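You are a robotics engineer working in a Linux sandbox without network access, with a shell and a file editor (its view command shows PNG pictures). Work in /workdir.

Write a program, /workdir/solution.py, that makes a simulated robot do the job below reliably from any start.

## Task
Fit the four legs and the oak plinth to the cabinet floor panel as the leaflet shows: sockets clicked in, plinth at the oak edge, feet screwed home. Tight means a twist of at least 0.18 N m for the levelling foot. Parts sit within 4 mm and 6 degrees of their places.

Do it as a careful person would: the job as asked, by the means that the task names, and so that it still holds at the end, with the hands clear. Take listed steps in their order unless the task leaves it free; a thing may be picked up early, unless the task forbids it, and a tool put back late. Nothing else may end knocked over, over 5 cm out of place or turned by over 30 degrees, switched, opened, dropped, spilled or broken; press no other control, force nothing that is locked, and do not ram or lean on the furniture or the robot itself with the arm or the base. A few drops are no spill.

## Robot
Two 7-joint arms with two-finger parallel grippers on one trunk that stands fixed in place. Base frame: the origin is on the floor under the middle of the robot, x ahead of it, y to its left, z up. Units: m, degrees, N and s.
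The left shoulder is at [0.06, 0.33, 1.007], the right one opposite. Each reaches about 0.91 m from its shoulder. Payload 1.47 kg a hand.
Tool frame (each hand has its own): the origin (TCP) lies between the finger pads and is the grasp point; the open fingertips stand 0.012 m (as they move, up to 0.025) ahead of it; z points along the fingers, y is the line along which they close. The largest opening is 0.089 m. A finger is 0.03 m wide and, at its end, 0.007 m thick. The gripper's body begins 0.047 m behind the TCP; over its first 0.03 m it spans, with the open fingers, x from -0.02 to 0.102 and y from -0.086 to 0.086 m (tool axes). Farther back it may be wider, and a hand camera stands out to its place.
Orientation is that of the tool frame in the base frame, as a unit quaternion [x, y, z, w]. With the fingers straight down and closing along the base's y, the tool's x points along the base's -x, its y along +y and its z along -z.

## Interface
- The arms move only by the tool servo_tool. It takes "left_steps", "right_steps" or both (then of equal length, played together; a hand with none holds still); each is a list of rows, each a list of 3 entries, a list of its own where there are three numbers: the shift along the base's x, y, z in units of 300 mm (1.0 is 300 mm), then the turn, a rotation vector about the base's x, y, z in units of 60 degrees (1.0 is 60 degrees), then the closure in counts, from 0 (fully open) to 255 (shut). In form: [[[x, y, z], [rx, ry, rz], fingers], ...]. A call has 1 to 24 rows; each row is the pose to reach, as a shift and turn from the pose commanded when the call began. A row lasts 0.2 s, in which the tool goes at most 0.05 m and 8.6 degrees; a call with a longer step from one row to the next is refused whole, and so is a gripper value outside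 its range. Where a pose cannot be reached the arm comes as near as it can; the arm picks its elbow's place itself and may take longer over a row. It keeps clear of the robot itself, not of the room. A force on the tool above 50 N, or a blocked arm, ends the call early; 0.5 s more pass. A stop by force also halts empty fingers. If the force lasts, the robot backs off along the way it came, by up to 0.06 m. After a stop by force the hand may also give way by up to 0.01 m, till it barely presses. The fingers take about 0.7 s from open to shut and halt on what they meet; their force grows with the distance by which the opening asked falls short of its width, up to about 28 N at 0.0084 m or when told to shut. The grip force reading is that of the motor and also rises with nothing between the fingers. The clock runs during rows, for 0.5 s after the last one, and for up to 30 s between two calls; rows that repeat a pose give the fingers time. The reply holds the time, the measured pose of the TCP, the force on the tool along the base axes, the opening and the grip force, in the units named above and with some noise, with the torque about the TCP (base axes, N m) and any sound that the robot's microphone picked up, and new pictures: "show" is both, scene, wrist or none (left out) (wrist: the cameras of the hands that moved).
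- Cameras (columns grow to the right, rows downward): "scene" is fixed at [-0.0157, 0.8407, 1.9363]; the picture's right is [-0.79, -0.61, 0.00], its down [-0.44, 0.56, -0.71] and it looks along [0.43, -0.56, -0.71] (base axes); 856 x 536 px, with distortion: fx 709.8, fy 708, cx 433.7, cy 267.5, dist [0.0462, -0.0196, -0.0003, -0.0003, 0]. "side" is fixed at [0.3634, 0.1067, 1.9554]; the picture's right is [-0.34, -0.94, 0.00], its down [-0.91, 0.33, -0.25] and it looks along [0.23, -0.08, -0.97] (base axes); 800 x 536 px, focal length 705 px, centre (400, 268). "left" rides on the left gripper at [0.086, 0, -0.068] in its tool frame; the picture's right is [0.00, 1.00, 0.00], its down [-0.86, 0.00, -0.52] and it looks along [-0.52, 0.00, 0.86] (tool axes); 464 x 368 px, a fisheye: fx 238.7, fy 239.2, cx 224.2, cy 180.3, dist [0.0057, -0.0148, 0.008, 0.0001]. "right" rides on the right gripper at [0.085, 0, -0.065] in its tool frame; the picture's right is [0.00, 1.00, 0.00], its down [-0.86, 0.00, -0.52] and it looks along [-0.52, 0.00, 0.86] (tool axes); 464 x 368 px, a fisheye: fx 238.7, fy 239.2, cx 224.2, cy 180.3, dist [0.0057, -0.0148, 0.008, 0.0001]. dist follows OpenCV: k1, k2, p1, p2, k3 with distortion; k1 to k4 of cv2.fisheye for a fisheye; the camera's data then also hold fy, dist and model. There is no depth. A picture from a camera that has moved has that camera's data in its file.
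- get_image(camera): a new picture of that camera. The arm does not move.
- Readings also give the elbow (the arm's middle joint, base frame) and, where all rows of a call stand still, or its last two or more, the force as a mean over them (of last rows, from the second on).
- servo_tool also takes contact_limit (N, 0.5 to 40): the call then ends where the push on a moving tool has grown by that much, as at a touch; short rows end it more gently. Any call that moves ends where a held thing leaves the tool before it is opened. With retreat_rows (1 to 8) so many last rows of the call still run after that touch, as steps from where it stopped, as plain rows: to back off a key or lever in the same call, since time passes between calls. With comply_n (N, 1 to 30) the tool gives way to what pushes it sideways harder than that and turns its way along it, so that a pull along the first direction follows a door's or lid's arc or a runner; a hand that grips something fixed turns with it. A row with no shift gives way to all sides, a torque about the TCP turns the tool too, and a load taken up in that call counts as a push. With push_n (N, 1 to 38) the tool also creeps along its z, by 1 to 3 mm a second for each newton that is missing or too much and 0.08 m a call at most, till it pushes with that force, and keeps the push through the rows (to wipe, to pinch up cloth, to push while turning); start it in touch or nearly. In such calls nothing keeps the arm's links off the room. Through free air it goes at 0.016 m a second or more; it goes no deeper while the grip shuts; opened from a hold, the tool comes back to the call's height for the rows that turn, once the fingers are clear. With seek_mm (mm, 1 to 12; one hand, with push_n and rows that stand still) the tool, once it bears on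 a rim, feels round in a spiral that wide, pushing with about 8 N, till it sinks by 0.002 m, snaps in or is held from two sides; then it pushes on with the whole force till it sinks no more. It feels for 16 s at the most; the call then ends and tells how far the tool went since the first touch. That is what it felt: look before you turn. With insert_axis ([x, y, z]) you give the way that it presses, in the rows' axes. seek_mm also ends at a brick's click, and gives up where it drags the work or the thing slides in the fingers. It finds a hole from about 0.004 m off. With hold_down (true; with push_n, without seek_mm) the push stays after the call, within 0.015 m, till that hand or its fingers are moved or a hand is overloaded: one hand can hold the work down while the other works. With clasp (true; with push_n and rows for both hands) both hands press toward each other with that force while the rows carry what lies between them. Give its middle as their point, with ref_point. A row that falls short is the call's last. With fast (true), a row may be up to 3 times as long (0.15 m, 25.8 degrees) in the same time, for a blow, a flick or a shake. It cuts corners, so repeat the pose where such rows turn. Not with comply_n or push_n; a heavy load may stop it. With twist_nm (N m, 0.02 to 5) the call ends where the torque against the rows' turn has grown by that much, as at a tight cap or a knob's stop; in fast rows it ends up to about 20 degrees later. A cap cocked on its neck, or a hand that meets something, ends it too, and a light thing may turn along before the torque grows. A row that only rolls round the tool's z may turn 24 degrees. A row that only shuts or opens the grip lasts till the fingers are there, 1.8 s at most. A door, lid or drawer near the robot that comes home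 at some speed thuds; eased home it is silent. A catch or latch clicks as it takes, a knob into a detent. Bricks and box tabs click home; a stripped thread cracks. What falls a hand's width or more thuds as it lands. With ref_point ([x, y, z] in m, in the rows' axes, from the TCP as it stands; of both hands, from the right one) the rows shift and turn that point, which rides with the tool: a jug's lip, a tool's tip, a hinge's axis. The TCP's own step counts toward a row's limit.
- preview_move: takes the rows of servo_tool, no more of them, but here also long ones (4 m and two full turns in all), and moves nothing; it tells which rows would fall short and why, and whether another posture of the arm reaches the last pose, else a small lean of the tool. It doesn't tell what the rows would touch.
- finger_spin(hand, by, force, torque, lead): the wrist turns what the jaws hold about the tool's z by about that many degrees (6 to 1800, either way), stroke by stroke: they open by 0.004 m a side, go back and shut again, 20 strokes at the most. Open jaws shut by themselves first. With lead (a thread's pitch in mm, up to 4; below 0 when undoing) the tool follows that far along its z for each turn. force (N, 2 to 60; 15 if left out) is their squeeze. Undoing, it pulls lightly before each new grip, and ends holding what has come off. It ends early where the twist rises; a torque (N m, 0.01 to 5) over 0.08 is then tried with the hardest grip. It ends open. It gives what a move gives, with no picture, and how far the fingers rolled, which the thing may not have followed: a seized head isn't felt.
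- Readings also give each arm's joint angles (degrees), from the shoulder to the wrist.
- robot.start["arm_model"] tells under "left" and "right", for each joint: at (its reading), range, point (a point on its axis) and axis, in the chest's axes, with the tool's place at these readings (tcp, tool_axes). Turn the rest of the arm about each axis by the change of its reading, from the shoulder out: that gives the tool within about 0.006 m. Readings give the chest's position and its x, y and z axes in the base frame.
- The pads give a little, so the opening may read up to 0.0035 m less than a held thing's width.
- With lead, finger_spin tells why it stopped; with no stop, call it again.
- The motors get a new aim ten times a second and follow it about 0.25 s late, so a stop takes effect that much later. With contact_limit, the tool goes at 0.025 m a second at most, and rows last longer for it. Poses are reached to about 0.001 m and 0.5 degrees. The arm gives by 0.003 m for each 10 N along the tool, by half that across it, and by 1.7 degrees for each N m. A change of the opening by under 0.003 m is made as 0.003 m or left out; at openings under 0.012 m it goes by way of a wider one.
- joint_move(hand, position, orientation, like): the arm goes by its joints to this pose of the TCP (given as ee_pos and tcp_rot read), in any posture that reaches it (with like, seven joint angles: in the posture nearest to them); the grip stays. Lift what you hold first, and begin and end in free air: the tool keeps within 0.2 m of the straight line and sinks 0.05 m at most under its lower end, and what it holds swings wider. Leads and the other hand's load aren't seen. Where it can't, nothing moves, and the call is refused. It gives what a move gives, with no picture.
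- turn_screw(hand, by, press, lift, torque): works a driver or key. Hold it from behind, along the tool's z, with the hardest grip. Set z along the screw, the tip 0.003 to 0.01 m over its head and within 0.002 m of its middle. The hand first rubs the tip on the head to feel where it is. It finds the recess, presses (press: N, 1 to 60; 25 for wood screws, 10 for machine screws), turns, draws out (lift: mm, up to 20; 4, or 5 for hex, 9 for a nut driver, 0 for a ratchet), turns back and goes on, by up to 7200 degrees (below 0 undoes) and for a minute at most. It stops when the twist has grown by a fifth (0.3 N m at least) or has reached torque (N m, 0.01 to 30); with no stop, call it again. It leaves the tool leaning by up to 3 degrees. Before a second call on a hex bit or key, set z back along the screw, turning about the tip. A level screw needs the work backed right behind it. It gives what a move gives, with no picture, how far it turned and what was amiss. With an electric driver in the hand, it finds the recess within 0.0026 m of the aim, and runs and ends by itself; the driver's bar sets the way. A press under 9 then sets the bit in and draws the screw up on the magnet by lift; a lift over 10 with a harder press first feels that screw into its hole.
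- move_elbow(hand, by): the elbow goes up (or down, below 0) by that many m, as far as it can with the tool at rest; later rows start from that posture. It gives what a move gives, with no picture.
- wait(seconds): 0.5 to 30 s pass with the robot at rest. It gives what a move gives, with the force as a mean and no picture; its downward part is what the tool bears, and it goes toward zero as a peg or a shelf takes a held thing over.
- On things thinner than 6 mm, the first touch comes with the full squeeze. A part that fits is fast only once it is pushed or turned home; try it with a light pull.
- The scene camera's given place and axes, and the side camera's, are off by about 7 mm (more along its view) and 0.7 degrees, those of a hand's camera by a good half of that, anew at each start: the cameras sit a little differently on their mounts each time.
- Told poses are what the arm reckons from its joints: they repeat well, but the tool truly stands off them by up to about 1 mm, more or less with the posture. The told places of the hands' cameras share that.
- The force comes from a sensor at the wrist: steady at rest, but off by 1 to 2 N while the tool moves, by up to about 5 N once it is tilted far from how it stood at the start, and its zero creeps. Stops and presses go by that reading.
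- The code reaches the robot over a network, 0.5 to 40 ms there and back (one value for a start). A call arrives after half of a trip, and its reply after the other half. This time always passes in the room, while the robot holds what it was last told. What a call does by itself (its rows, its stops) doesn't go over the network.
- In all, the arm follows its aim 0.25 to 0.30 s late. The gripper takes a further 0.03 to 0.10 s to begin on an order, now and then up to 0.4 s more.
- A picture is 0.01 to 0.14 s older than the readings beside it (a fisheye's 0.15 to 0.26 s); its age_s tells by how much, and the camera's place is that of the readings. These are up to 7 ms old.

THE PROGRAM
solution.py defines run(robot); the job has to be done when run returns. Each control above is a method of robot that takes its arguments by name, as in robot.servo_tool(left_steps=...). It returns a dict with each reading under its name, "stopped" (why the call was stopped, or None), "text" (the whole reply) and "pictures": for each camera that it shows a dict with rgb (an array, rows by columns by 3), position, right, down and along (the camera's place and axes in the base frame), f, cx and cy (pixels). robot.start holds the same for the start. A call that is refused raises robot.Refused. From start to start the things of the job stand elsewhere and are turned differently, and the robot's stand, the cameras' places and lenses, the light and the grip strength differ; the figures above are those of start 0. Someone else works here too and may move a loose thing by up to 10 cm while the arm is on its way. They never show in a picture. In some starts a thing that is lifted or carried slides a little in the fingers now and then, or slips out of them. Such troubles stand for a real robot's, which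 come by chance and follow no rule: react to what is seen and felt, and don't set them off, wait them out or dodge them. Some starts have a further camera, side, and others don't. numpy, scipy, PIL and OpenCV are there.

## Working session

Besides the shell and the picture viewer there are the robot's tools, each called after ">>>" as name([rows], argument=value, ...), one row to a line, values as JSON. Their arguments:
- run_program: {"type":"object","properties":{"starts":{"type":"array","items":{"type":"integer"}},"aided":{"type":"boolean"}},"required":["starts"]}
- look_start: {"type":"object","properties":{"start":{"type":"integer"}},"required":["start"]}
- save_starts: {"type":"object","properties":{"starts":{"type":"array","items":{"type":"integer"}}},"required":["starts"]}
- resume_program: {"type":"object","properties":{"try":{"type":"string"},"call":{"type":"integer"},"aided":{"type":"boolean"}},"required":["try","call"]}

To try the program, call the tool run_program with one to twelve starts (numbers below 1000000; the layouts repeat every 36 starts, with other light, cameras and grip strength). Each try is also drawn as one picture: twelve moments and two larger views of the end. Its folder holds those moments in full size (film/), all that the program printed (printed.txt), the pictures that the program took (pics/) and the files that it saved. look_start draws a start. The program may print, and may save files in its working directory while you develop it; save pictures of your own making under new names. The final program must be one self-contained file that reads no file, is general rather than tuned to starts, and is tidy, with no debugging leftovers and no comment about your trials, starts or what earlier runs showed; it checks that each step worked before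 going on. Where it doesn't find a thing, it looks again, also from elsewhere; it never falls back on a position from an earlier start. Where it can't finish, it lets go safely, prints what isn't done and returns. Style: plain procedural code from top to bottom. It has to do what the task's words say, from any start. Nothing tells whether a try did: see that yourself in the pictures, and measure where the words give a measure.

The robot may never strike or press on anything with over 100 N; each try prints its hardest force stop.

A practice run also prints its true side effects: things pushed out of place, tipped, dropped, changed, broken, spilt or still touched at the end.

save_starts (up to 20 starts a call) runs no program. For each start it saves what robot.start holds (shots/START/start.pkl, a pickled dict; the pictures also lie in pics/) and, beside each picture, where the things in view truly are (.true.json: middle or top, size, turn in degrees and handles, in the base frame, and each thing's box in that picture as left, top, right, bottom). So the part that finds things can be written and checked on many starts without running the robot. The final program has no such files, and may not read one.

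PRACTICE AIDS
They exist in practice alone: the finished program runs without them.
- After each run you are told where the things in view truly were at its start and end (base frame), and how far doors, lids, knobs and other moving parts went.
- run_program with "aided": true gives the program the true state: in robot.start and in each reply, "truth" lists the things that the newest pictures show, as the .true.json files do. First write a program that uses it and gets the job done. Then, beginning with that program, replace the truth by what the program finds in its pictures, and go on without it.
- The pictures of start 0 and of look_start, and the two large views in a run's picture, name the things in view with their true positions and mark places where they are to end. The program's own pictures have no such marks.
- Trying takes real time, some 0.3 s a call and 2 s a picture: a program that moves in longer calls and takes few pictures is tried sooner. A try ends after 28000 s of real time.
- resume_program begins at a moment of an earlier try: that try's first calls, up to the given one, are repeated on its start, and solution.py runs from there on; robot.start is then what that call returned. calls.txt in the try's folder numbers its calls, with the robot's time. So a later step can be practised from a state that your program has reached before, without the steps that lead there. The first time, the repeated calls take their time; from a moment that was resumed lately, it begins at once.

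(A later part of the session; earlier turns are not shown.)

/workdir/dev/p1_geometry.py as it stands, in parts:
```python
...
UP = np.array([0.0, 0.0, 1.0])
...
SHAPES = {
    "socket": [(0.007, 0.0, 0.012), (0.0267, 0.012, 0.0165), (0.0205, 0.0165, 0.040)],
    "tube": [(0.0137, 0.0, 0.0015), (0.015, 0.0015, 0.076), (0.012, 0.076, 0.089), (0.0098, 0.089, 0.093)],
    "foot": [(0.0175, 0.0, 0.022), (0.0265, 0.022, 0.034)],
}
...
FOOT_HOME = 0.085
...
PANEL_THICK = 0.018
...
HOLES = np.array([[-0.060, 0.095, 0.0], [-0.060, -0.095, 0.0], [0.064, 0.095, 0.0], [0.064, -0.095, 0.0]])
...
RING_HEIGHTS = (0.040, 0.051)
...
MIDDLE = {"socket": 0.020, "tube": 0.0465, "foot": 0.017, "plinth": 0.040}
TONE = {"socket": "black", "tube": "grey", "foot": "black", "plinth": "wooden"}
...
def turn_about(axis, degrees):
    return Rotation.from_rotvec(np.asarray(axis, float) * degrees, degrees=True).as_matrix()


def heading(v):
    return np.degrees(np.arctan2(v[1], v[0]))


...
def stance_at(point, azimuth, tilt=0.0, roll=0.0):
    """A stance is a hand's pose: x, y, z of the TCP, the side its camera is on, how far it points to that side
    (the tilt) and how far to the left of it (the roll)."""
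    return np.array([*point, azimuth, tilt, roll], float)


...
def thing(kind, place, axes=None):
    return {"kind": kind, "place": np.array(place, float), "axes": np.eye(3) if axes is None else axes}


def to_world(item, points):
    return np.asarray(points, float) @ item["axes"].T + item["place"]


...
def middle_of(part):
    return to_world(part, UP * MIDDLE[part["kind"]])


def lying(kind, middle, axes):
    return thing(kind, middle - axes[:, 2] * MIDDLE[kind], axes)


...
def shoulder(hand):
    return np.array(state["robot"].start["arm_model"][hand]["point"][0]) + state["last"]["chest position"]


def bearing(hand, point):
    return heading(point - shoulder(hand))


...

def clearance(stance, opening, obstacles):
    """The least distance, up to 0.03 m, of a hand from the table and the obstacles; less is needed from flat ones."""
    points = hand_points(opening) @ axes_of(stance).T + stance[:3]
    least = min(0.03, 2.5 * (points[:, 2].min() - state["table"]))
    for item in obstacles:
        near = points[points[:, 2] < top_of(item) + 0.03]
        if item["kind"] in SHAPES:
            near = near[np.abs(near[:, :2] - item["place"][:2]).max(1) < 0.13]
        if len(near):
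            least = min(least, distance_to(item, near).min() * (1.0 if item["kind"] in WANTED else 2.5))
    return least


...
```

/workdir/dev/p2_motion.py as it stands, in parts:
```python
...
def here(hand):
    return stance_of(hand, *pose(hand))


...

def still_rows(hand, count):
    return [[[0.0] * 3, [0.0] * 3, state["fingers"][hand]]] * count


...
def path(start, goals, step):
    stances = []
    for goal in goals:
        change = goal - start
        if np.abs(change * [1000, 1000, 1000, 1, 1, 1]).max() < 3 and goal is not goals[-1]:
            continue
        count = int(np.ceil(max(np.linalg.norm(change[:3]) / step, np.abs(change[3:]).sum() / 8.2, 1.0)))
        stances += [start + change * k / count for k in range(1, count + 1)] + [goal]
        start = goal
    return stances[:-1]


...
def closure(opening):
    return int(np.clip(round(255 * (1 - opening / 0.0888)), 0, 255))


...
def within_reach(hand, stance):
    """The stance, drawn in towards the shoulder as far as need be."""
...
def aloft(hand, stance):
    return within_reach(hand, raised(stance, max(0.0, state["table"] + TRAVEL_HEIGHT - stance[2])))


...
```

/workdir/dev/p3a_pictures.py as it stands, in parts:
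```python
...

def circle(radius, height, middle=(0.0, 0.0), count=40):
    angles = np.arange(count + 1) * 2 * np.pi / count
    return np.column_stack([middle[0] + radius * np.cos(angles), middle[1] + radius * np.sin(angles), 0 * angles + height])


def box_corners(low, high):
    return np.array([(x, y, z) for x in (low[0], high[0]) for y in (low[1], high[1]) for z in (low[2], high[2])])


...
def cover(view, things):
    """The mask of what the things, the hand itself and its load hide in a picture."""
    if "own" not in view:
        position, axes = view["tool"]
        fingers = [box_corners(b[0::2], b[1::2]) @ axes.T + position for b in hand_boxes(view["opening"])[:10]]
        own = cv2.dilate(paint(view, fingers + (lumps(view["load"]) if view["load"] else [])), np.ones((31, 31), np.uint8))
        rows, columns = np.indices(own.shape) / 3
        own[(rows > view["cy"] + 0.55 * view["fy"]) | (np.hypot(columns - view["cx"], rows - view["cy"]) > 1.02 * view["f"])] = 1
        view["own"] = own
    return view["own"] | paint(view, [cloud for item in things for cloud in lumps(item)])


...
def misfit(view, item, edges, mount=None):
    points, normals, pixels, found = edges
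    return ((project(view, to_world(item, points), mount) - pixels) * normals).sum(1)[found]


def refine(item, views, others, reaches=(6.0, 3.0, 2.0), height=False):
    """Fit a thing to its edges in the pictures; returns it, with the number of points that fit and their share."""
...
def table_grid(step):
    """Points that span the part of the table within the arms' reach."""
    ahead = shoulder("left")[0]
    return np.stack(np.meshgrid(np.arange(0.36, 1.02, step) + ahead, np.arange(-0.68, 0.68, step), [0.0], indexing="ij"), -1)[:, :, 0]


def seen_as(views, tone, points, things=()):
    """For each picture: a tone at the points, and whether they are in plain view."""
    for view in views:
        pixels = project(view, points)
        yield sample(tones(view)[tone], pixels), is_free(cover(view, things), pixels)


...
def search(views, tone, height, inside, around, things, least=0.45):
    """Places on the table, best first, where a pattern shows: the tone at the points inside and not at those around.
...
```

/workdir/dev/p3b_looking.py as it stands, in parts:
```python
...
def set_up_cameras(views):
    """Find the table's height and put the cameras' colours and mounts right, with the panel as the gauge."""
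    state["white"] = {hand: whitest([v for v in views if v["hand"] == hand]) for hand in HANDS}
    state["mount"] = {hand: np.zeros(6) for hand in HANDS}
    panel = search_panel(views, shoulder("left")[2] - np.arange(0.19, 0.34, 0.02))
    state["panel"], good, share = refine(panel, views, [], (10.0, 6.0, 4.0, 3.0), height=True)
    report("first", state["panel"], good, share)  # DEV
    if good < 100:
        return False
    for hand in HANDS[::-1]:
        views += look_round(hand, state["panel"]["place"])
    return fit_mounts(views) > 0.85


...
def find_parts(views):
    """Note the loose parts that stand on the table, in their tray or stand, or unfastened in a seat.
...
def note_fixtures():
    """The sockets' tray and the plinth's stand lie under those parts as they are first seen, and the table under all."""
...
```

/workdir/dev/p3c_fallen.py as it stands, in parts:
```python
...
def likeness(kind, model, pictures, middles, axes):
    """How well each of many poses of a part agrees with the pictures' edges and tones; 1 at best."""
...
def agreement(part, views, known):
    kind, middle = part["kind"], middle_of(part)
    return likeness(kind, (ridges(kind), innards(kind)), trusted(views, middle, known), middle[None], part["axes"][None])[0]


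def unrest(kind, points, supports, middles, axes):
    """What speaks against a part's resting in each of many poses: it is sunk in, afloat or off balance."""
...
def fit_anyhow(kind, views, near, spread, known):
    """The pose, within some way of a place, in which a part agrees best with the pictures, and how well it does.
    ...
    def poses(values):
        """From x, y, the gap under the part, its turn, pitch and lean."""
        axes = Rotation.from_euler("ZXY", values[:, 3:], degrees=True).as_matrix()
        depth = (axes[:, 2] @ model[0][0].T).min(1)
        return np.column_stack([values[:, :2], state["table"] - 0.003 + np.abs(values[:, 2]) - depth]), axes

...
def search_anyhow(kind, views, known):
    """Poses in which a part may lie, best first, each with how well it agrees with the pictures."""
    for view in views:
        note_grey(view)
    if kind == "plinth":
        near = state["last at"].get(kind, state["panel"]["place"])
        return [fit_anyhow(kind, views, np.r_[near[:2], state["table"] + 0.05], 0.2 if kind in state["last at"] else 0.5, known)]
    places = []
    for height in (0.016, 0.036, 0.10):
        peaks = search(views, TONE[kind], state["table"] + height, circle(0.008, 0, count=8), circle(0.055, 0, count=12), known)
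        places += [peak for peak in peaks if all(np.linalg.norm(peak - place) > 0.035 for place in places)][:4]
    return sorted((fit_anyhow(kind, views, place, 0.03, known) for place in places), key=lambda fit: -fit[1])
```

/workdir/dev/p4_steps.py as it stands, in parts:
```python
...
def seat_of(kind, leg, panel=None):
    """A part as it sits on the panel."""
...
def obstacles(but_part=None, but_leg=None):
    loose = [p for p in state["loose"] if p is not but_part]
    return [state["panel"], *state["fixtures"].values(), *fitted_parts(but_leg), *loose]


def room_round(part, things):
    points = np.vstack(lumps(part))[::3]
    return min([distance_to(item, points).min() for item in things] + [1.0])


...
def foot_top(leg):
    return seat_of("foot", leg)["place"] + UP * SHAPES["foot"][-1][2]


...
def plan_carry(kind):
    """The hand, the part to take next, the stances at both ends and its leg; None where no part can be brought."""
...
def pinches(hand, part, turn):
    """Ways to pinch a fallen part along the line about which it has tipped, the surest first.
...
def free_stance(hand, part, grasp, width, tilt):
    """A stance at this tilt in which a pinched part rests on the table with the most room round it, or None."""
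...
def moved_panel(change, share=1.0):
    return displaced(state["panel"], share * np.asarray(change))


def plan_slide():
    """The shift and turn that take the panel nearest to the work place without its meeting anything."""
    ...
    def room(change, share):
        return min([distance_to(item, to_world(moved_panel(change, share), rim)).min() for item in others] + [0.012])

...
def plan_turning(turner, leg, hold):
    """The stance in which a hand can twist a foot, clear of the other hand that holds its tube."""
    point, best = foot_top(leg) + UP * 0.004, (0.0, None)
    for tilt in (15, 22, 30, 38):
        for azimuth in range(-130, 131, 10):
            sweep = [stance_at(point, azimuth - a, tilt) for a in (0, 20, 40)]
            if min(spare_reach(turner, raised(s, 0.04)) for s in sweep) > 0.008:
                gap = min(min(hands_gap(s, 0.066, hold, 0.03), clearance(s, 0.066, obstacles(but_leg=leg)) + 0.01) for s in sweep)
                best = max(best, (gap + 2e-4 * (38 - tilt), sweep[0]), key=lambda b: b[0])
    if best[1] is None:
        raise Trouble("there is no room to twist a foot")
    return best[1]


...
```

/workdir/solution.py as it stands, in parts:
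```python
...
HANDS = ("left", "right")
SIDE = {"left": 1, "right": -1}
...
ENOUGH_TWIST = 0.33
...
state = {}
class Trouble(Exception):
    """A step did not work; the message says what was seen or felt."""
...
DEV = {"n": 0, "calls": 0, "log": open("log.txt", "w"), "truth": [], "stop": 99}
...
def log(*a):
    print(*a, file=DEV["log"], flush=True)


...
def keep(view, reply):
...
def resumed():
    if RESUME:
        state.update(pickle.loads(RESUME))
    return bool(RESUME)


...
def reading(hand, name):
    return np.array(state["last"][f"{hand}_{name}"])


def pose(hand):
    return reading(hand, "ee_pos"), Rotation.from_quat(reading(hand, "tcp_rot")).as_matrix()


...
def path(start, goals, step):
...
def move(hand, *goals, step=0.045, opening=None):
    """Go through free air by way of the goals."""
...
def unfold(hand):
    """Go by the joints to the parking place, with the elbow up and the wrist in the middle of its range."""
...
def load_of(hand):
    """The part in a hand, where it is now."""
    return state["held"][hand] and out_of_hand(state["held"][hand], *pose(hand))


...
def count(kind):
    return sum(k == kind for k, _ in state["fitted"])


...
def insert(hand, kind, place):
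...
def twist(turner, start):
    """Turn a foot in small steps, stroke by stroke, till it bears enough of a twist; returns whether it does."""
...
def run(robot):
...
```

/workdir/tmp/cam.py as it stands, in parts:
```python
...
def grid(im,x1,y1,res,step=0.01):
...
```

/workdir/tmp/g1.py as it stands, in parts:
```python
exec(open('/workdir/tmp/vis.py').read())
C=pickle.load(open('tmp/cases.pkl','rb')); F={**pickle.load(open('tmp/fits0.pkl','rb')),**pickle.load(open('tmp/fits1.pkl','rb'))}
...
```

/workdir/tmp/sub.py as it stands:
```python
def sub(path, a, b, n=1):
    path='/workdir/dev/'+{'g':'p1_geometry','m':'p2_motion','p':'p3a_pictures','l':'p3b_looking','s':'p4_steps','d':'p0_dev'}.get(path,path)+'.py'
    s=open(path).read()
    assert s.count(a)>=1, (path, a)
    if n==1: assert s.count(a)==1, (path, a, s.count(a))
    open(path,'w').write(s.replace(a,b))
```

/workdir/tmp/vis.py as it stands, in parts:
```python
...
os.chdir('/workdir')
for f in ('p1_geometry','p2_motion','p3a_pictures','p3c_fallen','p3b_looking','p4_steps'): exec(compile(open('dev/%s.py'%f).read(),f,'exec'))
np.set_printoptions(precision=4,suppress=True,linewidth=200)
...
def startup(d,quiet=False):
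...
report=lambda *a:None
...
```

```bash
cd /workdir && python3 - <<'EOF'
import sys; sys.path.insert(0,'tmp')
from sub import sub
sub('s','''def run(robot):
    state.update(''','''def run(robot):
    state.clear()
    state.update(''')
sub('s','''    if not resumed():  # DEV
      for hand in sorted(HANDS, key=lambda h: -SIDE[h] * reading(h, "ee_pos")[1]):
        unfold(hand)
    else:  # DEV
        lost = False  # DEV
''','''    lost = not resumed()  # DEV
    try:
        for hand in sorted(HANDS, key=lambda h: -SIDE[h] * reading(h, "ee_pos")[1]):
            if not lost: break  # DEV
            unfold(hand)
    except robot.Refused as refusal:
        print(refusal)
''')
sub('s','''    """Turn a foot in small steps, stroke by stroke, till it bears enough of a twist; returns whether it does."""''',
'''    """Turn a foot in small steps, stroke by stroke, till it bears enough of a twist; returns that twist."""''')
sub('s','''        if most >= ENOUGH_TWIST:
            return True
        move(turner, start)
    return False
''','''        if most >= ENOUGH_TWIST:
            return most
        move(turner, start)
    raise Trouble("the foot does not get tight")
''')
sub('s','''    if not twist(turner, start):
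        raise Trouble("the foot does not get tight")
''','''    print(f"Foot {leg + 1} is tight at {twist(turner, start):.2f} N m.")
''')
sub('l','''    reply = state["robot"].get_image(camera=hand)
    view = dict(reply["pictures"][hand], hand=hand, tool=pose(hand), opening=reading(hand, "grip_width"), load=load_of(hand))
    keep(view, reply)  # DEV
    return view
''','''    reply = state["robot"].get_image(camera=hand)  # DEV
    return keep(dict(reply["pictures"][hand], hand=hand, tool=pose(hand), opening=reading(hand, "grip_width"), load=load_of(hand)), reply)  # DEV
    picture = state["robot"].get_image(camera=hand)["pictures"][hand]
    return dict(picture, hand=hand, tool=pose(hand), opening=reading(hand, "grip_width"), load=load_of(hand))
''')
sub('d','''                log("INHAND", t["kind"], np.round(1000 * (t["place"] - view["load"]["place"]), 1), t["tilt"])
''','''                log("INHAND", t["kind"], np.round(1000 * (t["place"] - view["load"]["place"]), 1), t["tilt"])
    return view
''')
EOF
python3 - <<'EOF'
import sys; sys.path.insert(0,'/workdir/tmp')
from sub import sub
sub('s','''    print(f"Foot {leg + 1} is tight at {twist(turner, start):.2f} N m.")
''','''    torque = twist(turner, start)
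    print(f"Foot {leg + 1} is tight at {torque:.2f} N m.")
''')
EOF
cat > final.py <<'EOF'
import re, ast, py_compile
parts = ["p1_geometry", "p2_motion", "p3a_pictures", "p3c_fallen", "p3b_looking", "p4_steps"]
text = "\n\n\n".join(open(f"/workdir/dev/{p}.py").read().strip("\n") for p in parts) + "\n"
text = "".join(l for l in text.splitlines(True) if "# DEV" not in l)
text = re.sub(r"\n{4,}", "\n\n\n", text)
open("/workdir/solution.py", "w").write(text)
py_compile.compile("/workdir/solution.py", doraise=True)
tree = ast.parse(text)
import builtins
loads = [n.id for n in ast.walk(tree) if isinstance(n, ast.Name) and isinstance(n.ctx, ast.Load)]
top = [n.name for n in tree.body if isinstance(n, (ast.FunctionDef, ast.ClassDef))]
top += [t.id for n in tree.body if isinstance(n, ast.Assign) for t in n.targets]
top += [a.asname or a.name for n in tree.body if isinstance(n, (ast.Import, ast.ImportFrom)) for a in n.names]
print("unused top-level:", [n for n in top if n not in loads and n != "run"], "twice:", {n for n in top if top.count(n) > 1})
for f in [n for n in tree.body if isinstance(n, ast.FunctionDef)]:
    stores = {n.id for n in ast.walk(f) if isinstance(n, ast.Name) and isinstance(n.ctx, ast.Store)}
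    stores |= {n.arg for n in ast.walk(f) if isinstance(n, ast.arg)} | {n.name for n in ast.walk(f) if isinstance(n, (ast.FunctionDef, ast.ExceptHandler)) and n is not f and n.name}
    used = {n.id for n in ast.walk(f) if isinstance(n, ast.Name) and isinstance(n.ctx, ast.Load)}
    if stores - used - {"_"}: print(f.name, "unused locals", stores - used - {"_"})
    if used - stores - set(top) - set(dir(builtins)): print(f.name, "UNDEFINED", used - stores - set(top) - set(dir(builtins)))
    if stores & set(top): print(f.name, "shadows", stores & set(top))
print(len(text.splitlines()), "lines; longest", max(map(len, text.splitlines())), "over 130:", sum(len(l) > 130 for l in text.splitlines()), "over 120:", sum(len(l) > 120 for l in text.splitlines()))
EOF
python3 final.py; grep -n -i -E "dev|log\(|report\(|trace\(|truth|pickle|open\(" solution.py; tail -42 solution.py; head -c 600 runs/028_start135/calls.txt
```

```text
unused top-level: [] twice: set()
clearance shadows {'obstacles'}
still_rows shadows {'count'}
path shadows {'count'}
circle shadows {'count'}
set_up_cameras unused locals {'share'}
run_down unused locals {'share'}
1556 lines; longest 164 over 130: 13 over 120: 46
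729:        colour = np.log(ndimage.gaussian_filter(view["rgb"] / state["white"][view["hand"]], (0.9, 0.9, 0)) + 15.0)
        if stance[4] > TILTS[-1] + 3:
            park(OTHER[hand])
            back = shifted(stance, -0.05 * axes_of(stance)[:, 2])
            move(hand, back, raised(back, 0.10), stance_at(back[:3] + UP * 0.12, back[3], 30), step=0.02)
        if here(hand)[2] < state["table"] + TRAVEL_HEIGHT - 0.02:
            move(hand, aloft(hand, here(hand)), step=0.025)
    for hand in HANDS:
        if state["held"][hand]:
            set_down(hand, state["held"][hand]["grasp"])
        park(hand)


def run(robot):
    state.clear()
    state.update({"robot": robot, "last": robot.start, "hand points": {}, "fingers": dict.fromkeys(HANDS, 0),
                  "held": dict.fromkeys(HANDS), "fitted": [], "loose": [], "fixtures": {}, "snapped": False,
                  "cameras set": False, "last at": {}, "doubted": [], "failed grasps": []})
    state["table"] = shoulder("left")[2] - TRAVEL_HEIGHT - 0.03
    setbacks, lost = 0, True
    try:
        for hand in sorted(HANDS, key=lambda h: -SIDE[h] * reading(h, "ee_pos")[1]):
            unfold(hand)
    except robot.Refused as refusal:
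        print(refusal)
    while count("tight") < 4 and setbacks < 8:
        done = len(state["fitted"])
        try:
            if lost:
                back_off()
                survey()
            next_step()
            lost = len(state["fitted"]) == done
        except (Trouble, robot.Refused) as trouble:
            print(f"{trouble}; looking again")
            lost = True
        setbacks = setbacks + 1 if lost else 0
    try:
        back_off()
    except (Trouble, robot.Refused) as trouble:
        print(trouble)
    undone = [f"{wanted - count(step)} x {step}" for step, wanted in {**WANTED, "tight": 4}.items() if count(step) < wanted]
    print("Not done: " + ", ".join(undone) if undone else "All four legs and the plinth are fitted.")
1 3.6 s joint_move
2 7.1 s joint_move
3 9.1 s servo_tool
4 10.2 s wait
5 10.2 s get_image
6 12.4 s servo_tool
7 13.4 s wait
8 13.4 s get_image
9 15.8 s servo_tool
10 18.0 s servo_tool
11 19.0 s wait
12 19.0 s get_image
13 21.2 s servo_tool
14 22.3 s wait
15 22.3 s get_image
16 26.4 s servo_tool
17 27.4 s wait
18 27.4 s get_image
19 31.0 s servo_tool
20 32.0 s wait
21 32.1 s get_image
22 35.7 s servo_tool
23 36.7 s wait
24 36.7 s get_image
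25 39.9 s servo_tool
26 44.5 s servo_tool
27 45.5 s wait
28 45.5 s get_image
29 50.0 s servo_tool
30 51.0 s wait
31 51.0 s get_image
32 55.4 s servo_tool
33 
```

```bash
cd /workdir && awk 'length>124 {print FILENAME": "FNR": "$0}' dev/p1_geometry.py dev/p2_motion.py dev/p3a_pictures.py dev/p3c_fallen.py dev/p3b_looking.py dev/p4_steps.py | grep -v "# DEV" | sed 's#dev/##'
```

```text
p2_motion.py: 152:     stops = [here(hand), aloft(hand, here(hand))] + [s for goal in goals for s in (aloft(hand, goal), goal, aloft(hand, goal))]
p3a_pictures.py: 72:             clouds.append(box_corners((thick, y - 0.017, RING_HEIGHTS[0] - 0.012), (0.023, y + 0.017, RING_HEIGHTS[1] + 0.012)))
p3a_pictures.py: 95:         own[(rows > view["cy"] + 0.55 * view["fy"]) | (np.hypot(columns - view["cx"], rows - view["cy"]) > 1.02 * view["f"])] = 1
p3a_pictures.py: 160:         offset = steps[2:-2][best] + 0.25 * (after - before) / np.maximum(2 * peak - before - after, np.abs(after - before) + 1e-9)
p3a_pictures.py: 184:             return np.concatenate([misfit(v, moved, e) - change[4] for v, e in zip(views, edges)] + [change * [0.1, 0.1, 0.1, 0.1, 3.0]])
p3a_pictures.py: 201:             return np.concatenate([misfit(v, moved, e, mounts[v["hand"]]) - values[16] for v, e in zip(views, edges)] + [values[:12] * 100])
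p3a_pictures.py: 213:     return np.stack(np.meshgrid(np.arange(0.36, 1.02, step) + ahead, np.arange(-0.68, 0.68, step), [0.0], indexing="ij"), -1)[:, :, 0]
p3a_pictures.py: 235:             score = cv2.filter2D(picture, -1, inside / inside.sum() - 0.5 * around / around.sum(), borderType=cv2.BORDER_CONSTANT)
p3a_pictures.py: 237:                 best = (score.max(), thing("panel", grid.reshape(-1, 3)[score.argmax()] + UP * height, turn_about(UP, turn)))
p3a_pictures.py: 246:     places = places[np.max([value * free for value, free in seen_as(views, tone, places[:, None] + inside[::9], things)], axis=(0, 2)) > 0.6]
p3a_pictures.py: 252:         groups = [(value[:, k] * free[:, k]).sum(1) / np.maximum(free[:, k].sum(1), 1) for k in (np.s_[:len(inside)], np.s_[len(inside):])]
p3a_pictures.py: 253:         trust = np.minimum(free[:, :len(inside)].mean(1), free[:, len(inside):].mean(1)) ** 2 * (0.4 / np.linalg.norm(places - view["position"], axis=1)) ** 4
p3a_pictures.py: 267:     inside = np.vstack([[0, 0, height], circle(0.75 * top, height, count=12), [[0, s * 0.6 * wide, z] for z in levels for s in (-1, 0, 1)]])
p3a_pictures.py: 269:     around = np.vstack([around, circle(wide + 0.007, height, count=16)[[0, 1, 2, 14, 15]], circle(wide + 0.007, SHAPES[kind][kind == "socket"][1], count=16)[6:11]])
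p3a_pictures.py: 291:     return [plinth for plinth, _, _ in (refine(guess, views, []) for guess in likely) if agreement(plinth, views, things) > 0.68]
p3c_fallen.py: 30:         corners, step = np.vstack([circle(r, z - MIDDLE[kind], count=16)[1:] for r, *ends in SHAPES[kind] for z in ends]), 0.010
p3c_fallen.py: 77:     return [(view, np.pad(cover(view, known)[4:-3:3, 4:-3:3] == 0, 1) * (0.35 / np.linalg.norm(view["position"] - near)) ** 2)
p3c_fallen.py: 129:         return likeness(kind, model, pictures, *poses(values)) - unrest(kind, model[0][0], supports, *poses(values)) - 2.0 * astray
p3c_fallen.py: 153:         return [fit_anyhow(kind, views, np.r_[near[:2], state["table"] + 0.05], 0.2 if kind in state["last at"] else 0.5, known)]
p3c_fallen.py: 156:         peaks = search(views, TONE[kind], state["table"] + height, circle(0.008, 0, count=8), circle(0.055, 0, count=12), known)
p3b_looking.py: 77:         stance = within_reach(hand, stance_at(place, np.clip(heading(point - place), -70, 70) if aside else bearing(hand, place), tilt))
p4_steps.py: 58:         if any(np.abs((stance - tried) * [1, 1, 1, 0.0005, 0.0005, 0.0005]).max() < 0.006 for tried in state["failed grasps"]):
p4_steps.py: 95:     pairs = [(i, j) for i, j in plans if room_round(seat_of(kind, legs[j]), [p for p in state["loose"] if p is not parts[i]]) > 0.005]
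p4_steps.py: 131:     for k in sorted(np.flatnonzero(room > 0.03), key=lambda k: 0.2 * np.linalg.norm(spots[k] - shoulder(hand)) - min(room[k], 0.08)):
p4_steps.py: 182:                 gap = min(min(hands_gap(s, 0.066, hold, 0.03), clearance(s, 0.066, obstacles(but_leg=leg)) + 0.01) for s in sweep)
p4_steps.py: 285:         return {hand: stance_at(to_world(panel, HOLES[leg] + UP * height), heading(panel["axes"][:, 0]) - 35 * SIDE[hand], 22)
p4_steps.py: 367:     rows = [[[0, 0, 0], turn, 255] for turn in turns[:1] + turns] + [[[0, 0, 0], turn, closure(0.067)] for turn in turns[::-1]]
p4_steps.py: 373:     foot, good, share = refine(thing("foot", to_world(state["panel"], HOLES[leg] + UP * FOOT_HOME)), [view], [], height=True)
```

```bash
cd /workdir && cp -r dev dev_bak_028 && python3 - <<'EOF'
import sys; sys.path.insert(0,'tmp')
from sub import sub
F='p3c_fallen'
sub('g','''def clearance(stance, opening, obstacles):
    """The least distance, up to 0.03 m, of a hand from the table and the obstacles; less is needed from flat ones."""''','''def clearance(stance, opening, things):
    """The least distance, up to 0.03 m, of a hand from the table and the things; less is needed from flat ones."""''')
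sub('g','''    for item in obstacles:
''','''    for item in things:
''')
sub('m','''def still_rows(hand, count):
    return [[[0.0] * 3, [0.0] * 3, state["fingers"][hand]]] * count''','''def still_rows(hand, number):
    return [[[0.0] * 3, [0.0] * 3, state["fingers"][hand]]] * number''')
sub('m','''        count = int(np.ceil(max(np.linalg.norm(change[:3]) / step, np.abs(change[3:]).sum() / 8.2, 1.0)))
        stances += [start + change * k / count for k in range(1, count + 1)] + [goal]''','''        pieces = int(np.ceil(max(np.linalg.norm(change[:3]) / step, np.abs(change[3:]).sum() / 8.2, 1.0)))
        stances += [start + change * k / pieces for k in range(1, pieces + 1)] + [goal]''')
sub('m','''    stops = [here(hand), aloft(hand, here(hand))] + [s for goal in goals for s in (aloft(hand, goal), goal, aloft(hand, goal))]
''','''    stops = [here(hand), aloft(hand, here(hand))]
    stops += [stop for goal in goals for stop in (aloft(hand, goal), goal, aloft(hand, goal))]
''')
sub('p','''def circle(radius, height, middle=(0.0, 0.0), count=40):
    angles = np.arange(count + 1) * 2 * np.pi / count
''','''def circle(radius, height, middle=(0.0, 0.0), sides=40):
    angles = np.arange(sides + 1) * 2 * np.pi / sides
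''')
sub('p','count=','sides=',0)
sub(F,'count=','sides=',0)
sub('p','''            clouds.append(box_corners((thick, y - 0.017, RING_HEIGHTS[0] - 0.012), (0.023, y + 0.017, RING_HEIGHTS[1] + 0.012)))
''','''            clouds.append(box_corners((thick, y - 0.017, RING_HEIGHTS[0] - 0.012),
                                      (0.023, y + 0.017, RING_HEIGHTS[1] + 0.012)))
''')
sub('p','''        rows, columns = np.indices(own.shape) / 3
        own[(rows > view["cy"] + 0.55 * view["fy"]) | (np.hypot(columns - view["cx"], rows - view["cy"]) > 1.02 * view["f"])] = 1
''','''        down, right = np.indices(own.shape) / 3 - np.reshape([view["cy"], view["cx"]], (2, 1, 1))
        own[(down > 0.55 * view["fy"]) | (np.hypot(right, down) > 1.02 * view["f"])] = 1
''')
sub('p','''        offset = steps[2:-2][best] + 0.25 * (after - before) / np.maximum(2 * peak - before - after, np.abs(after - before) + 1e-9)
''','''        sharpness = np.maximum(2 * peak - before - after, np.abs(after - before) + 1e-9)
        offset = steps[2:-2][best] + 0.25 * (after - before) / sharpness
''')
sub('p','''            return np.concatenate([misfit(v, moved, e) - change[4] for v, e in zip(views, edges)] + [change * [0.1, 0.1, 0.1, 0.1, 3.0]])
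''','''            misfits = [misfit(v, moved, e) - change[4] for v, e in zip(views, edges)]
            return np.concatenate(misfits + [change * [0.1, 0.1, 0.1, 0.1, 3.0]])
''')
sub('p','''            return np.concatenate([misfit(v, moved, e, mounts[v["hand"]]) - values[16] for v, e in zip(views, edges)] + [values[:12] * 100])
''','''            misfits = [misfit(v, moved, e, mounts[v["hand"]]) - values[16] for v, e in zip(views, edges)]
            return np.concatenate(misfits + [values[:12] * 100])
''')
sub('p','''    ahead = shoulder("left")[0]
    return np.stack(np.meshgrid(np.arange(0.36, 1.02, step) + ahead, np.arange(-0.68, 0.68, step), [0.0], indexing="ij"), -1)[:, :, 0]
''','''    ahead, aside = np.arange(0.36, 1.02, step) + shoulder("left")[0], np.arange(-0.68, 0.68, step)
    return np.stack(np.meshgrid(ahead, aside, [0.0], indexing="ij"), -1)[:, :, 0]
''')
sub('p','''            score = cv2.filter2D(picture, -1, inside / inside.sum() - 0.5 * around / around.sum(), borderType=cv2.BORDER_CONSTANT)
            if score.max() > best[0]:
                best = (score.max(), thing("panel", grid.reshape(-1, 3)[score.argmax()] + UP * height, turn_about(UP, turn)))
''','''            pattern = inside / inside.sum() - 0.5 * around / around.sum()
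            score = cv2.filter2D(picture, -1, pattern, borderType=cv2.BORDER_CONSTANT)
            if score.max() > best[0]:
                place = grid.reshape(-1, 3)[score.argmax()] + UP * height
                best = (score.max(), thing("panel", place, turn_about(UP, turn)))
''')
sub('p','''    places = places[np.max([value * free for value, free in seen_as(views, tone, places[:, None] + inside[::9], things)], axis=(0, 2)) > 0.6]
''','''    glimpses = [value * free for value, free in seen_as(views, tone, places[:, None] + inside[::9], things)]
    places = places[np.max(glimpses, axis=(0, 2)) > 0.6]
    groups = (np.s_[:len(inside)], np.s_[len(inside):])
''')
sub('p','''        groups = [(value[:, k] * free[:, k]).sum(1) / np.maximum(free[:, k].sum(1), 1) for k in (np.s_[:len(inside)], np.s_[len(inside):])]
        trust = np.minimum(free[:, :len(inside)].mean(1), free[:, len(inside):].mean(1)) ** 2 * (0.4 / np.linalg.norm(places - view["position"], axis=1)) ** 4
        total += trust * (groups[0] - groups[1])
''','''        within, without = ((value[:, k] * free[:, k]).sum(1) / np.maximum(free[:, k].sum(1), 1) for k in groups)
        nearness = 0.4 / np.linalg.norm(places - view["position"], axis=1)
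        trust = np.min([free[:, k].mean(1) for k in groups], axis=0) ** 2 * nearness ** 4
        total += trust * (within - without)
''')
sub('p','''    inside = np.vstack([[0, 0, height], circle(0.75 * top, height, sides=12), [[0, s * 0.6 * wide, z] for z in levels for s in (-1, 0, 1)]])
    around = [[0, s * (wide + 0.006), z] for z in levels[::1 if kind == "tube" else 5] for s in (-1, 1)]
    around = np.vstack([around, circle(wide + 0.007, height, sides=16)[[0, 1, 2, 14, 15]], circle(wide + 0.007, SHAPES[kind][kind == "socket"][1], sides=16)[6:11]])
''','''    inside = np.vstack([[0, 0, height], circle(0.75 * top, height, sides=12),
                        [[0, s * 0.6 * wide, z] for z in levels for s in (-1, 0, 1)]])
    around = np.vstack([[[0, s * (wide + 0.006), z] for z in levels[::1 if kind == "tube" else 5] for s in (-1, 1)],
                        circle(wide + 0.007, height, sides=16)[[0, 1, 2, 14, 15]],
                        circle(wide + 0.007, SHAPES[kind][kind == "socket"][1], sides=16)[6:11]])
''')
sub('p','''    return [plinth for plinth, _, _ in (refine(guess, views, []) for guess in likely) if agreement(plinth, views, things) > 0.68]
''','''    fits = [refine(guess, views, [])[0] for guess in likely]
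    return [plinth for plinth in fits if agreement(plinth, views, things) > 0.68]
''')
sub(F,'''        corners, step = np.vstack([circle(r, z - MIDDLE[kind], sides=16)[1:] for r, *ends in SHAPES[kind] for z in ends]), 0.010
''','''        rims = [circle(r, z - MIDDLE[kind], sides=16)[1:] for r, *ends in SHAPES[kind] for z in ends]
        corners, step = np.vstack(rims), 0.010
''')
sub(F,'''    return [(view, np.pad(cover(view, known)[4:-3:3, 4:-3:3] == 0, 1) * (0.35 / np.linalg.norm(view["position"] - near)) ** 2)
            for view in views]
''','''    weights = [(0.35 / np.linalg.norm(view["position"] - near)) ** 2 for view in views]
    return [(view, weight * np.pad(cover(view, known)[4:-3:3, 4:-3:3] == 0, 1)) for view, weight in zip(views, weights)]
''')
sub(F,'''        return likeness(kind, model, pictures, *poses(values)) - unrest(kind, model[0][0], supports, *poses(values)) - 2.0 * astray
''','''        placed = poses(values)
        return likeness(kind, model, pictures, *placed) - unrest(kind, model[0][0], supports, *placed) - 2.0 * astray
''')
sub(F,'''        near = state["last at"].get(kind, state["panel"]["place"])
        return [fit_anyhow(kind, views, np.r_[near[:2], state["table"] + 0.05], 0.2 if kind in state["last at"] else 0.5, known)]
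    places = []
    for height in (0.016, 0.036, 0.10):
        peaks = search(views, TONE[kind], state["table"] + height, circle(0.008, 0, sides=8), circle(0.055, 0, sides=12), known)
''','''        near, spread = (state["last at"][kind], 0.2) if kind in state["last at"] else (state["panel"]["place"], 0.5)
        return [fit_anyhow(kind, views, np.r_[near[:2], state["table"] + 0.05], spread, known)]
    places, inside, around = [], circle(0.008, 0, sides=8), circle(0.055, 0, sides=12)
    for height in (0.016, 0.036, 0.10):
        peaks = search(views, TONE[kind], state["table"] + height, inside, around, known)
''')
sub('l','''        stance = within_reach(hand, stance_at(place, np.clip(heading(point - place), -70, 70) if aside else bearing(hand, place), tilt))
''','''        azimuth = np.clip(heading(point - place), -70, 70) if aside else bearing(hand, place)
        stance = within_reach(hand, stance_at(place, azimuth, tilt))
''')
sub('l','''    state["panel"], good, share = refine(panel, views, [], (10.0, 6.0, 4.0, 3.0), height=True)
    report("first", state["panel"], good, share)  # DEV
''','''    state["panel"], good, _ = refine(panel, views, [], (10.0, 6.0, 4.0, 3.0), height=True)
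    report("first", state["panel"], good, _)  # DEV
''')
sub('s','''        if any(np.abs((stance - tried) * [1, 1, 1, 0.0005, 0.0005, 0.0005]).max() < 0.006 for tried in state["failed grasps"]):
''','''        if any((np.abs(stance - tried) < [0.006, 0.006, 0.006, 12, 12, 12]).all() for tried in state["failed grasps"]):
''')
sub('s','''    pairs = [(i, j) for i, j in plans if room_round(seat_of(kind, legs[j]), [p for p in state["loose"] if p is not parts[i]]) > 0.005]
''','''    pairs = [(i, j) for i, j in plans
             if room_round(seat_of(kind, legs[j]), [p for p in state["loose"] if p is not parts[i]]) > 0.005]
''')
sub('s','''    for k in sorted(np.flatnonzero(room > 0.03), key=lambda k: 0.2 * np.linalg.norm(spots[k] - shoulder(hand)) - min(room[k], 0.08)):
''','''    cost = 0.2 * np.linalg.norm(spots - shoulder(hand), axis=1) - np.minimum(room, 0.08)
    for k in sorted(np.flatnonzero(room > 0.03), key=cost.item):
''')
sub('s','''    point, best = foot_top(leg) + UP * 0.004, (0.0, None)
''','''    point, things, best = foot_top(leg) + UP * 0.004, obstacles(but_leg=leg), (0.0, None)
''')
sub('s','''clearance(s, 0.066, obstacles(but_leg=leg)) + 0.01)''','''clearance(s, 0.066, things) + 0.01)''')
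sub('s','''        return {hand: stance_at(to_world(panel, HOLES[leg] + UP * height), heading(panel["axes"][:, 0]) - 35 * SIDE[hand], 22)
                for leg, hand in enumerate(HANDS)}
''','''        points, turn = to_world(panel, HOLES[:2] + UP * height), heading(panel["axes"][:, 0])
        return {hand: stance_at(point, turn - 35 * SIDE[hand], 22) for hand, point in zip(HANDS, points)}
''')
sub('s','''    rows = [[[0, 0, 0], turn, 255] for turn in turns[:1] + turns] + [[[0, 0, 0], turn, closure(0.067)] for turn in turns[::-1]]
''','''    rows = [[[0, 0, 0], turn, 255] for turn in turns[:1] + turns]
    rows += [[[0, 0, 0], turn, closure(0.067)] for turn in turns[::-1]]
''')
sub('s','''    foot, good, share = refine(thing("foot", to_world(state["panel"], HOLES[leg] + UP * FOOT_HOME)), [view], [], height=True)
    report("spun", foot, good, share)  # DEV
''','''    foot, good, _ = refine(thing("foot", to_world(state["panel"], HOLES[leg] + UP * FOOT_HOME)), [view], [], height=True)
    report("spun", foot, good, _)  # DEV
''')
EOF
grep -n "count=" dev/p*.py | grep -v p3_; python3 final.py; python3 -c "
import numpy as np
c=np.array([3.,1,2]); print(sorted(np.flatnonzero(c>0), key=c.item))"; sed -n 1,200p tmp/vis.py | head -60; head -30 tmp/planall.py
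```

```text
unused top-level: [] twice: set()
1575 lines; longest 124 over 130: 0 over 120: 19
[np.int64(1), np.int64(2), np.int64(0)]
import sys,pickle,time,types,json,glob,os
os.chdir('/workdir')
for f in ('p1_geometry','p2_motion','p3a_pictures','p3c_fallen','p3b_looking','p4_steps'): exec(compile(open('dev/%s.py'%f).read(),f,'exec'))
np.set_printoptions(precision=4,suppress=True,linewidth=200)
ST=pickle.load(open('shots/0/start.pkl','rb'))
NAMES = {"leg socket": "socket", "leg tube": "tube", "levelling foot": "foot"}
HALF = {"socket": 0.020, "tube": 0.0465, "foot": 0.017}
def reset():
    state.clear(); state.update({'robot':types.SimpleNamespace(start=ST),'last':ST,'hand points':{},'fitted':[],'fixtures':{},'loose':[],'white':{},'mount':dict.fromkeys(HANDS,np.zeros(6)),'last at':{},'doubted':[],'failed grasps':[]})
def loadview(f):
    p=pickle.load(open(f,'rb')); p['file']=f
    p['tool']=(np.array(p['tcp']),Rotation.from_quat(p['quat']).as_matrix()); p['opening']=p['width']
    if 'load' not in p:
        p['load']=None; part=p['world']['held'][p['hand']]
        if part:
            p['load']=thing(part['kind'],p['tool'][0]-UP*GRIP_HEIGHT[part['kind']],turn_about(UP,heading(p['tool'][1][:,1])+180))
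    return p
def true_things(views):
    out=[]
    for v in views:
        for t in v['truth']:
            c=np.array(t['centre'])
            if 'panel' in t['name']: it=thing('panel',c+UP*.009,turn_about(UP,wrap(2*(t['yaw']+90))/2))
            elif t['name'] in NAMES: it=thing(NAMES[t['name']],c-UP*HALF[NAMES[t['name']]])
            elif 'plinth' in t['name']:
                ax=turn_about(UP,t['yaw']+90); it=thing('plinth',c-UP*.04-0.028*ax[:,0],ax)
            else: continue
            if not any(o['kind']==it['kind'] and np.linalg.norm(o['place']-it['place'])<.01 for o in out): out.append(it)
    return out
def err(it,T):
    c=[t for t in T if t['kind']==it['kind']]
    if not c: return np.full(4,999.)
    t=min(c,key=lambda t:np.linalg.norm(t['place']-it['place']))
    return np.r_[1000*(it['place']-t['place']),wrap(heading(it['axes'][:,0])-heading(t['axes'][:,0]))]
def fmt(e): return '['+' '.join('%5.1f'%x for x in e)+']'
def overlay(view,items,others,k=3,reach=3.0,mask=True):
    im=cv2.resize((255*(view['rgb']/255.)**0.7).astype(np.uint8),None,fx=k,fy=k,interpolation=cv2.INTER_CUBIC)
    for it in items:
        oth=[o for o in others if o is not it and o['kind']!='panel']
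        pts,n,px,ok=find_edges(view,it,oth,reach)
        for u,w,o in zip(project(view,to_world(it,pts)),px,ok):
            cv2.circle(im,tuple(np.round((u+.5)*k-.5).astype(int).tolist()),1,(255,0,0) if o else (0,0,255),-1)
            if o: cv2.circle(im,tuple(np.round((w+.5)*k-.5).astype(int).tolist()),1,(0,255,0),-1)
    if mask:
        m=cv2.resize(cover(view,[]),im.shape[1::-1],interpolation=cv2.INTER_NEAREST); im[(m>0)&(cv2.erode(m,np.ones((3,3)))==0)]=(255,255,0)
    return im
def save(f,im): cv2.imwrite('/workdir/tmp/'+f,im[...,::-1])
def startup(d,quiet=False):
    reset(); V=[loadview(f) for f in sorted(glob.glob(d+'/v_*.pkl'))]
    n=max(i for i,v in enumerate(V) if v['tag']=='cal')+1; S=[v for v in V[:n] if v['tag']=='survey']; T=true_things(V[:n]); t0=time.time()
    for v in (S[1:3] if len(S)==4 else []): pass
    for h in HANDS: state['white'][h]=whitest([v for v in S if v['hand']==h])
    p=search_panel(S,1.007-np.arange(0.15,0.36,0.02)); e0=err(p,T); t1=time.time()
    p,g,sh=refine(p,S,[],(10.,6.,4.,3.),True); e1=err(p,T); state['panel']=p; t2=time.time()
    q=fit_mounts(V[:n])
    for v in V: v.pop('own',None)
    if not quiet: print(d[-12:],fmt(e0),fmt(e1),g,'%.2f'%sh,fmt(err(state['panel'],T)),'%.2f'%q,*[fmt(np.r_[1000*m[:3],np.degrees(m[3:])]) for m in state['mount'].values()],'%.1f %.1f %.1f'%(t1-t0,t2-t1,time.time()-t2))
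    return V,n,S,T
log=lambda *a:None
report=lambda *a:None
from vis import *
log=lambda *a:None
for s in map(int,sys.argv[1:]) if sys.argv[1:] else range(36):
    reset(); state['table']=0.74
    T=[t for f in glob.glob(f'/workdir/shots/{s}/pics/*.true.json') for t in json.load(open(f))['things']]
    for t in true_things([{'truth':T}]):
        if t['kind']=='panel': state['panel']=t
        else: state['loose'].append(t)
    note_fixtures(); o='%2d '%s; t0=time.time()
    for kind,n in WANTED.items():
        for k in range(n):
            plan=None if kind=='plinth' else plan_carry(kind)
            if not plan:
                c=plan_slide(); state['panel']=moved_panel(c); o+=' S%s'%fmt([*(1000*(state['panel']['place'][:2]-WORK_PLACE)),panel_turn()]).replace('  ',' '); plan=plan_carry(kind)
            if not plan: o+=' NONE'; break
            h,part,g,pc,leg=plan
            o+=' %d%s%02d/%02d'%(leg,h[0].upper(),g[4],1000*min(clearance(g,GRIP_WIDTH[kind]+PLAY,obstacles(part)),clearance(pc,GRIP_WIDTH[kind]+PLAY,obstacles(but_leg=leg))))
            if kind=='plinth': o+='(%.0f %.0f %.0f|%.0f %.0f)'%(*(1000*to_local(part,g[:3])),g[3],pc[3])
            state['loose']=[p for p in state['loose'] if p is not part]; state['fitted'].append((kind,leg))
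    print(o,'%.1fs'%(time.time()-t0))
```

```bash
cd /workdir && cat > tmp/equiv.py <<'EOF'
import sys
src=open('/workdir/tmp/vis.py').read().replace("'dev/%s.py'","'"+sys.argv[1]+"/%s.py'")
exec(src)
for d in ('runs/028_start135','runs/025_start104'):
    V,n,S,T=startup(d,quiet=True)
    state['table']=state['panel']['place'][2]-PANEL_THICK
    find_parts(V[:n]); note_fixtures()
    print(state['panel']['place'], [(p['kind'],np.round(p['place'],5).tolist()) for p in state['loose']])
    plan=plan_carry('socket'); print(plan[0],plan[2],plan[3],plan[4])
    foot=[p for p in state['loose'] if p['kind']=='foot'][0]
    state['loose']=[p for p in state['loose'] if p is not foot]
    print([(np.round(middle_of(g),5).tolist(),round(s,5)) for g,s in search_anyhow('foot',V[:n],state['loose'])[:2]])
    pl=[p for p in state['loose'] if p['kind']=='plinth'][0]
    state['loose']=[p for p in state['loose'] if p is not pl]; state['last at']['plinth']=pl['place']
    print([(np.round(middle_of(g),5).tolist(),round(s,5)) for g,s in search_anyhow('plinth',V[:n],state['loose'])[:2]])
    f=lying('foot',middle_of(foot)+UP*0.005,turn_about([0,1,0],68)); state['loose'].append(f)
    h='right' if f['place'][1]<0 else 'left'
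    w=pinches(h,f,68); print(len(w), free_stance(h,f,*w[0]))
    state['panel']=moved_panel(plan_slide()); print(plan_turning('right',0,stance_at(to_world(state['panel'],HOLES[0]+UP*.0685),-120,88)))
EOF
(OMP_NUM_THREADS=1 python3 tmp/equiv.py dev > tmp/eq_a.txt 2>&1 & OMP_NUM_THREADS=1 python3 tmp/equiv.py dev_bak_028 > tmp/eq_b.txt 2>&1; wait); cmp tmp/eq_a.txt tmp/eq_b.txt && echo same; cut -c1-200 tmp/eq_a.txt
```

```text
same
[ 0.6956 -0.0886  0.7585] [('plinth', [0.71521, -0.44623, 0.74851]), ('socket', [0.68283, 0.28241, 0.74651]), ('socket', [0.76858, 0.19676, 0.74651]), ('socket', [0.7686, 0.28248, 0.74651]), ('socket'
left [ 0.6828  0.2824  0.7935 -4.3608  0.      0.    ] [  0.6278   0.001    0.7935 -30.0858   0.       0.    ] 0
[([0.90334, -0.2913, 0.75537], np.float64(0.81107)), ([0.90261, -0.28921, 0.75827], np.float64(0.80825))]
[([0.7163, -0.45164, 0.78403], np.float64(0.78913))]
Traceback (most recent call last):
  File "/workdir/tmp/equiv.py", line 18, in <module>
    w=pinches(h,f,68); print(len(w), free_stance(h,f,*w[0]))
                                                      ~^^^
IndexError: list index out of range
```

```bash
cd /workdir && sed -i "s/f=lying('foot',middle_of(foot)+UP\*0.005,turn_about(\[0,1,0\],68))/f=lying('foot',np.array([0.53,-0.14,0.762]),turn_about([0,1,0],68))/" tmp/equiv.py && (OMP_NUM_THREADS=1 python3 tmp/equiv.py dev > tmp/eq_a.txt 2>&1 & OMP_NUM_THREADS=1 python3 tmp/equiv.py dev_bak_028 > tmp/eq_b.txt 2>&1; wait); cmp tmp/eq_a.txt tmp/eq_b.txt && echo same; cut -c1-160 tmp/eq_a.txt; python3 final.py; md5sum solution.py; cp solution.py tmp/solution_v1.py
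```

```text
same
[ 0.6956 -0.0886  0.7585] [('plinth', [0.71521, -0.44623, 0.74851]), ('socket', [0.68283, 0.28241, 0.74651]), ('socket', [0.76858, 0.19676, 0.74651]), ('socket'
left [ 0.6828  0.2824  0.7935 -4.3608  0.      0.    ] [  0.6278   0.001    0.7935 -30.0858   0.       0.    ] 0
[([0.90334, -0.2913, 0.75537], np.float64(0.81107)), ([0.90261, -0.28921, 0.75827], np.float64(0.80825))]
[([0.7163, -0.45164, 0.78403], np.float64(0.78913))]
10 [ 0.6301 -0.38    0.7685 60.9969 53.      0.    ]
[ 0.6356  0.0307  0.8895 80.     15.      0.    ]
[ 0.6983 -0.0815  0.7584] [('plinth', [0.71425, -0.44622, 0.7484]), ('socket', [0.68113, 0.19673, 0.7464]), ('socket', [0.68105, 0.28191, 0.7464]), ('socket', [
left [ 0.681   0.2819  0.7934 -4.4195  0.      0.    ] [  0.62    -0.0009   0.7934 -30.5764   0.       0.    ] 0
[([0.9003, -0.30546, 0.76247], np.float64(0.78278)), ([0.50963, 0.32199, 0.87158], np.float64(0.61405))]
[([0.71291, -0.43824, 0.77938], np.float64(0.81978))]
10 [ 0.6601 -0.38    0.7684 61.2458 48.      0.    ]
[ 0.6383  0.08    0.8894 80.     15.      0.    ]
unused top-level: [] twice: set()
1575 lines; longest 124 over 130: 0 over 120: 19
18f59912f0d51a46b1caad106a9160a4  solution.py
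```

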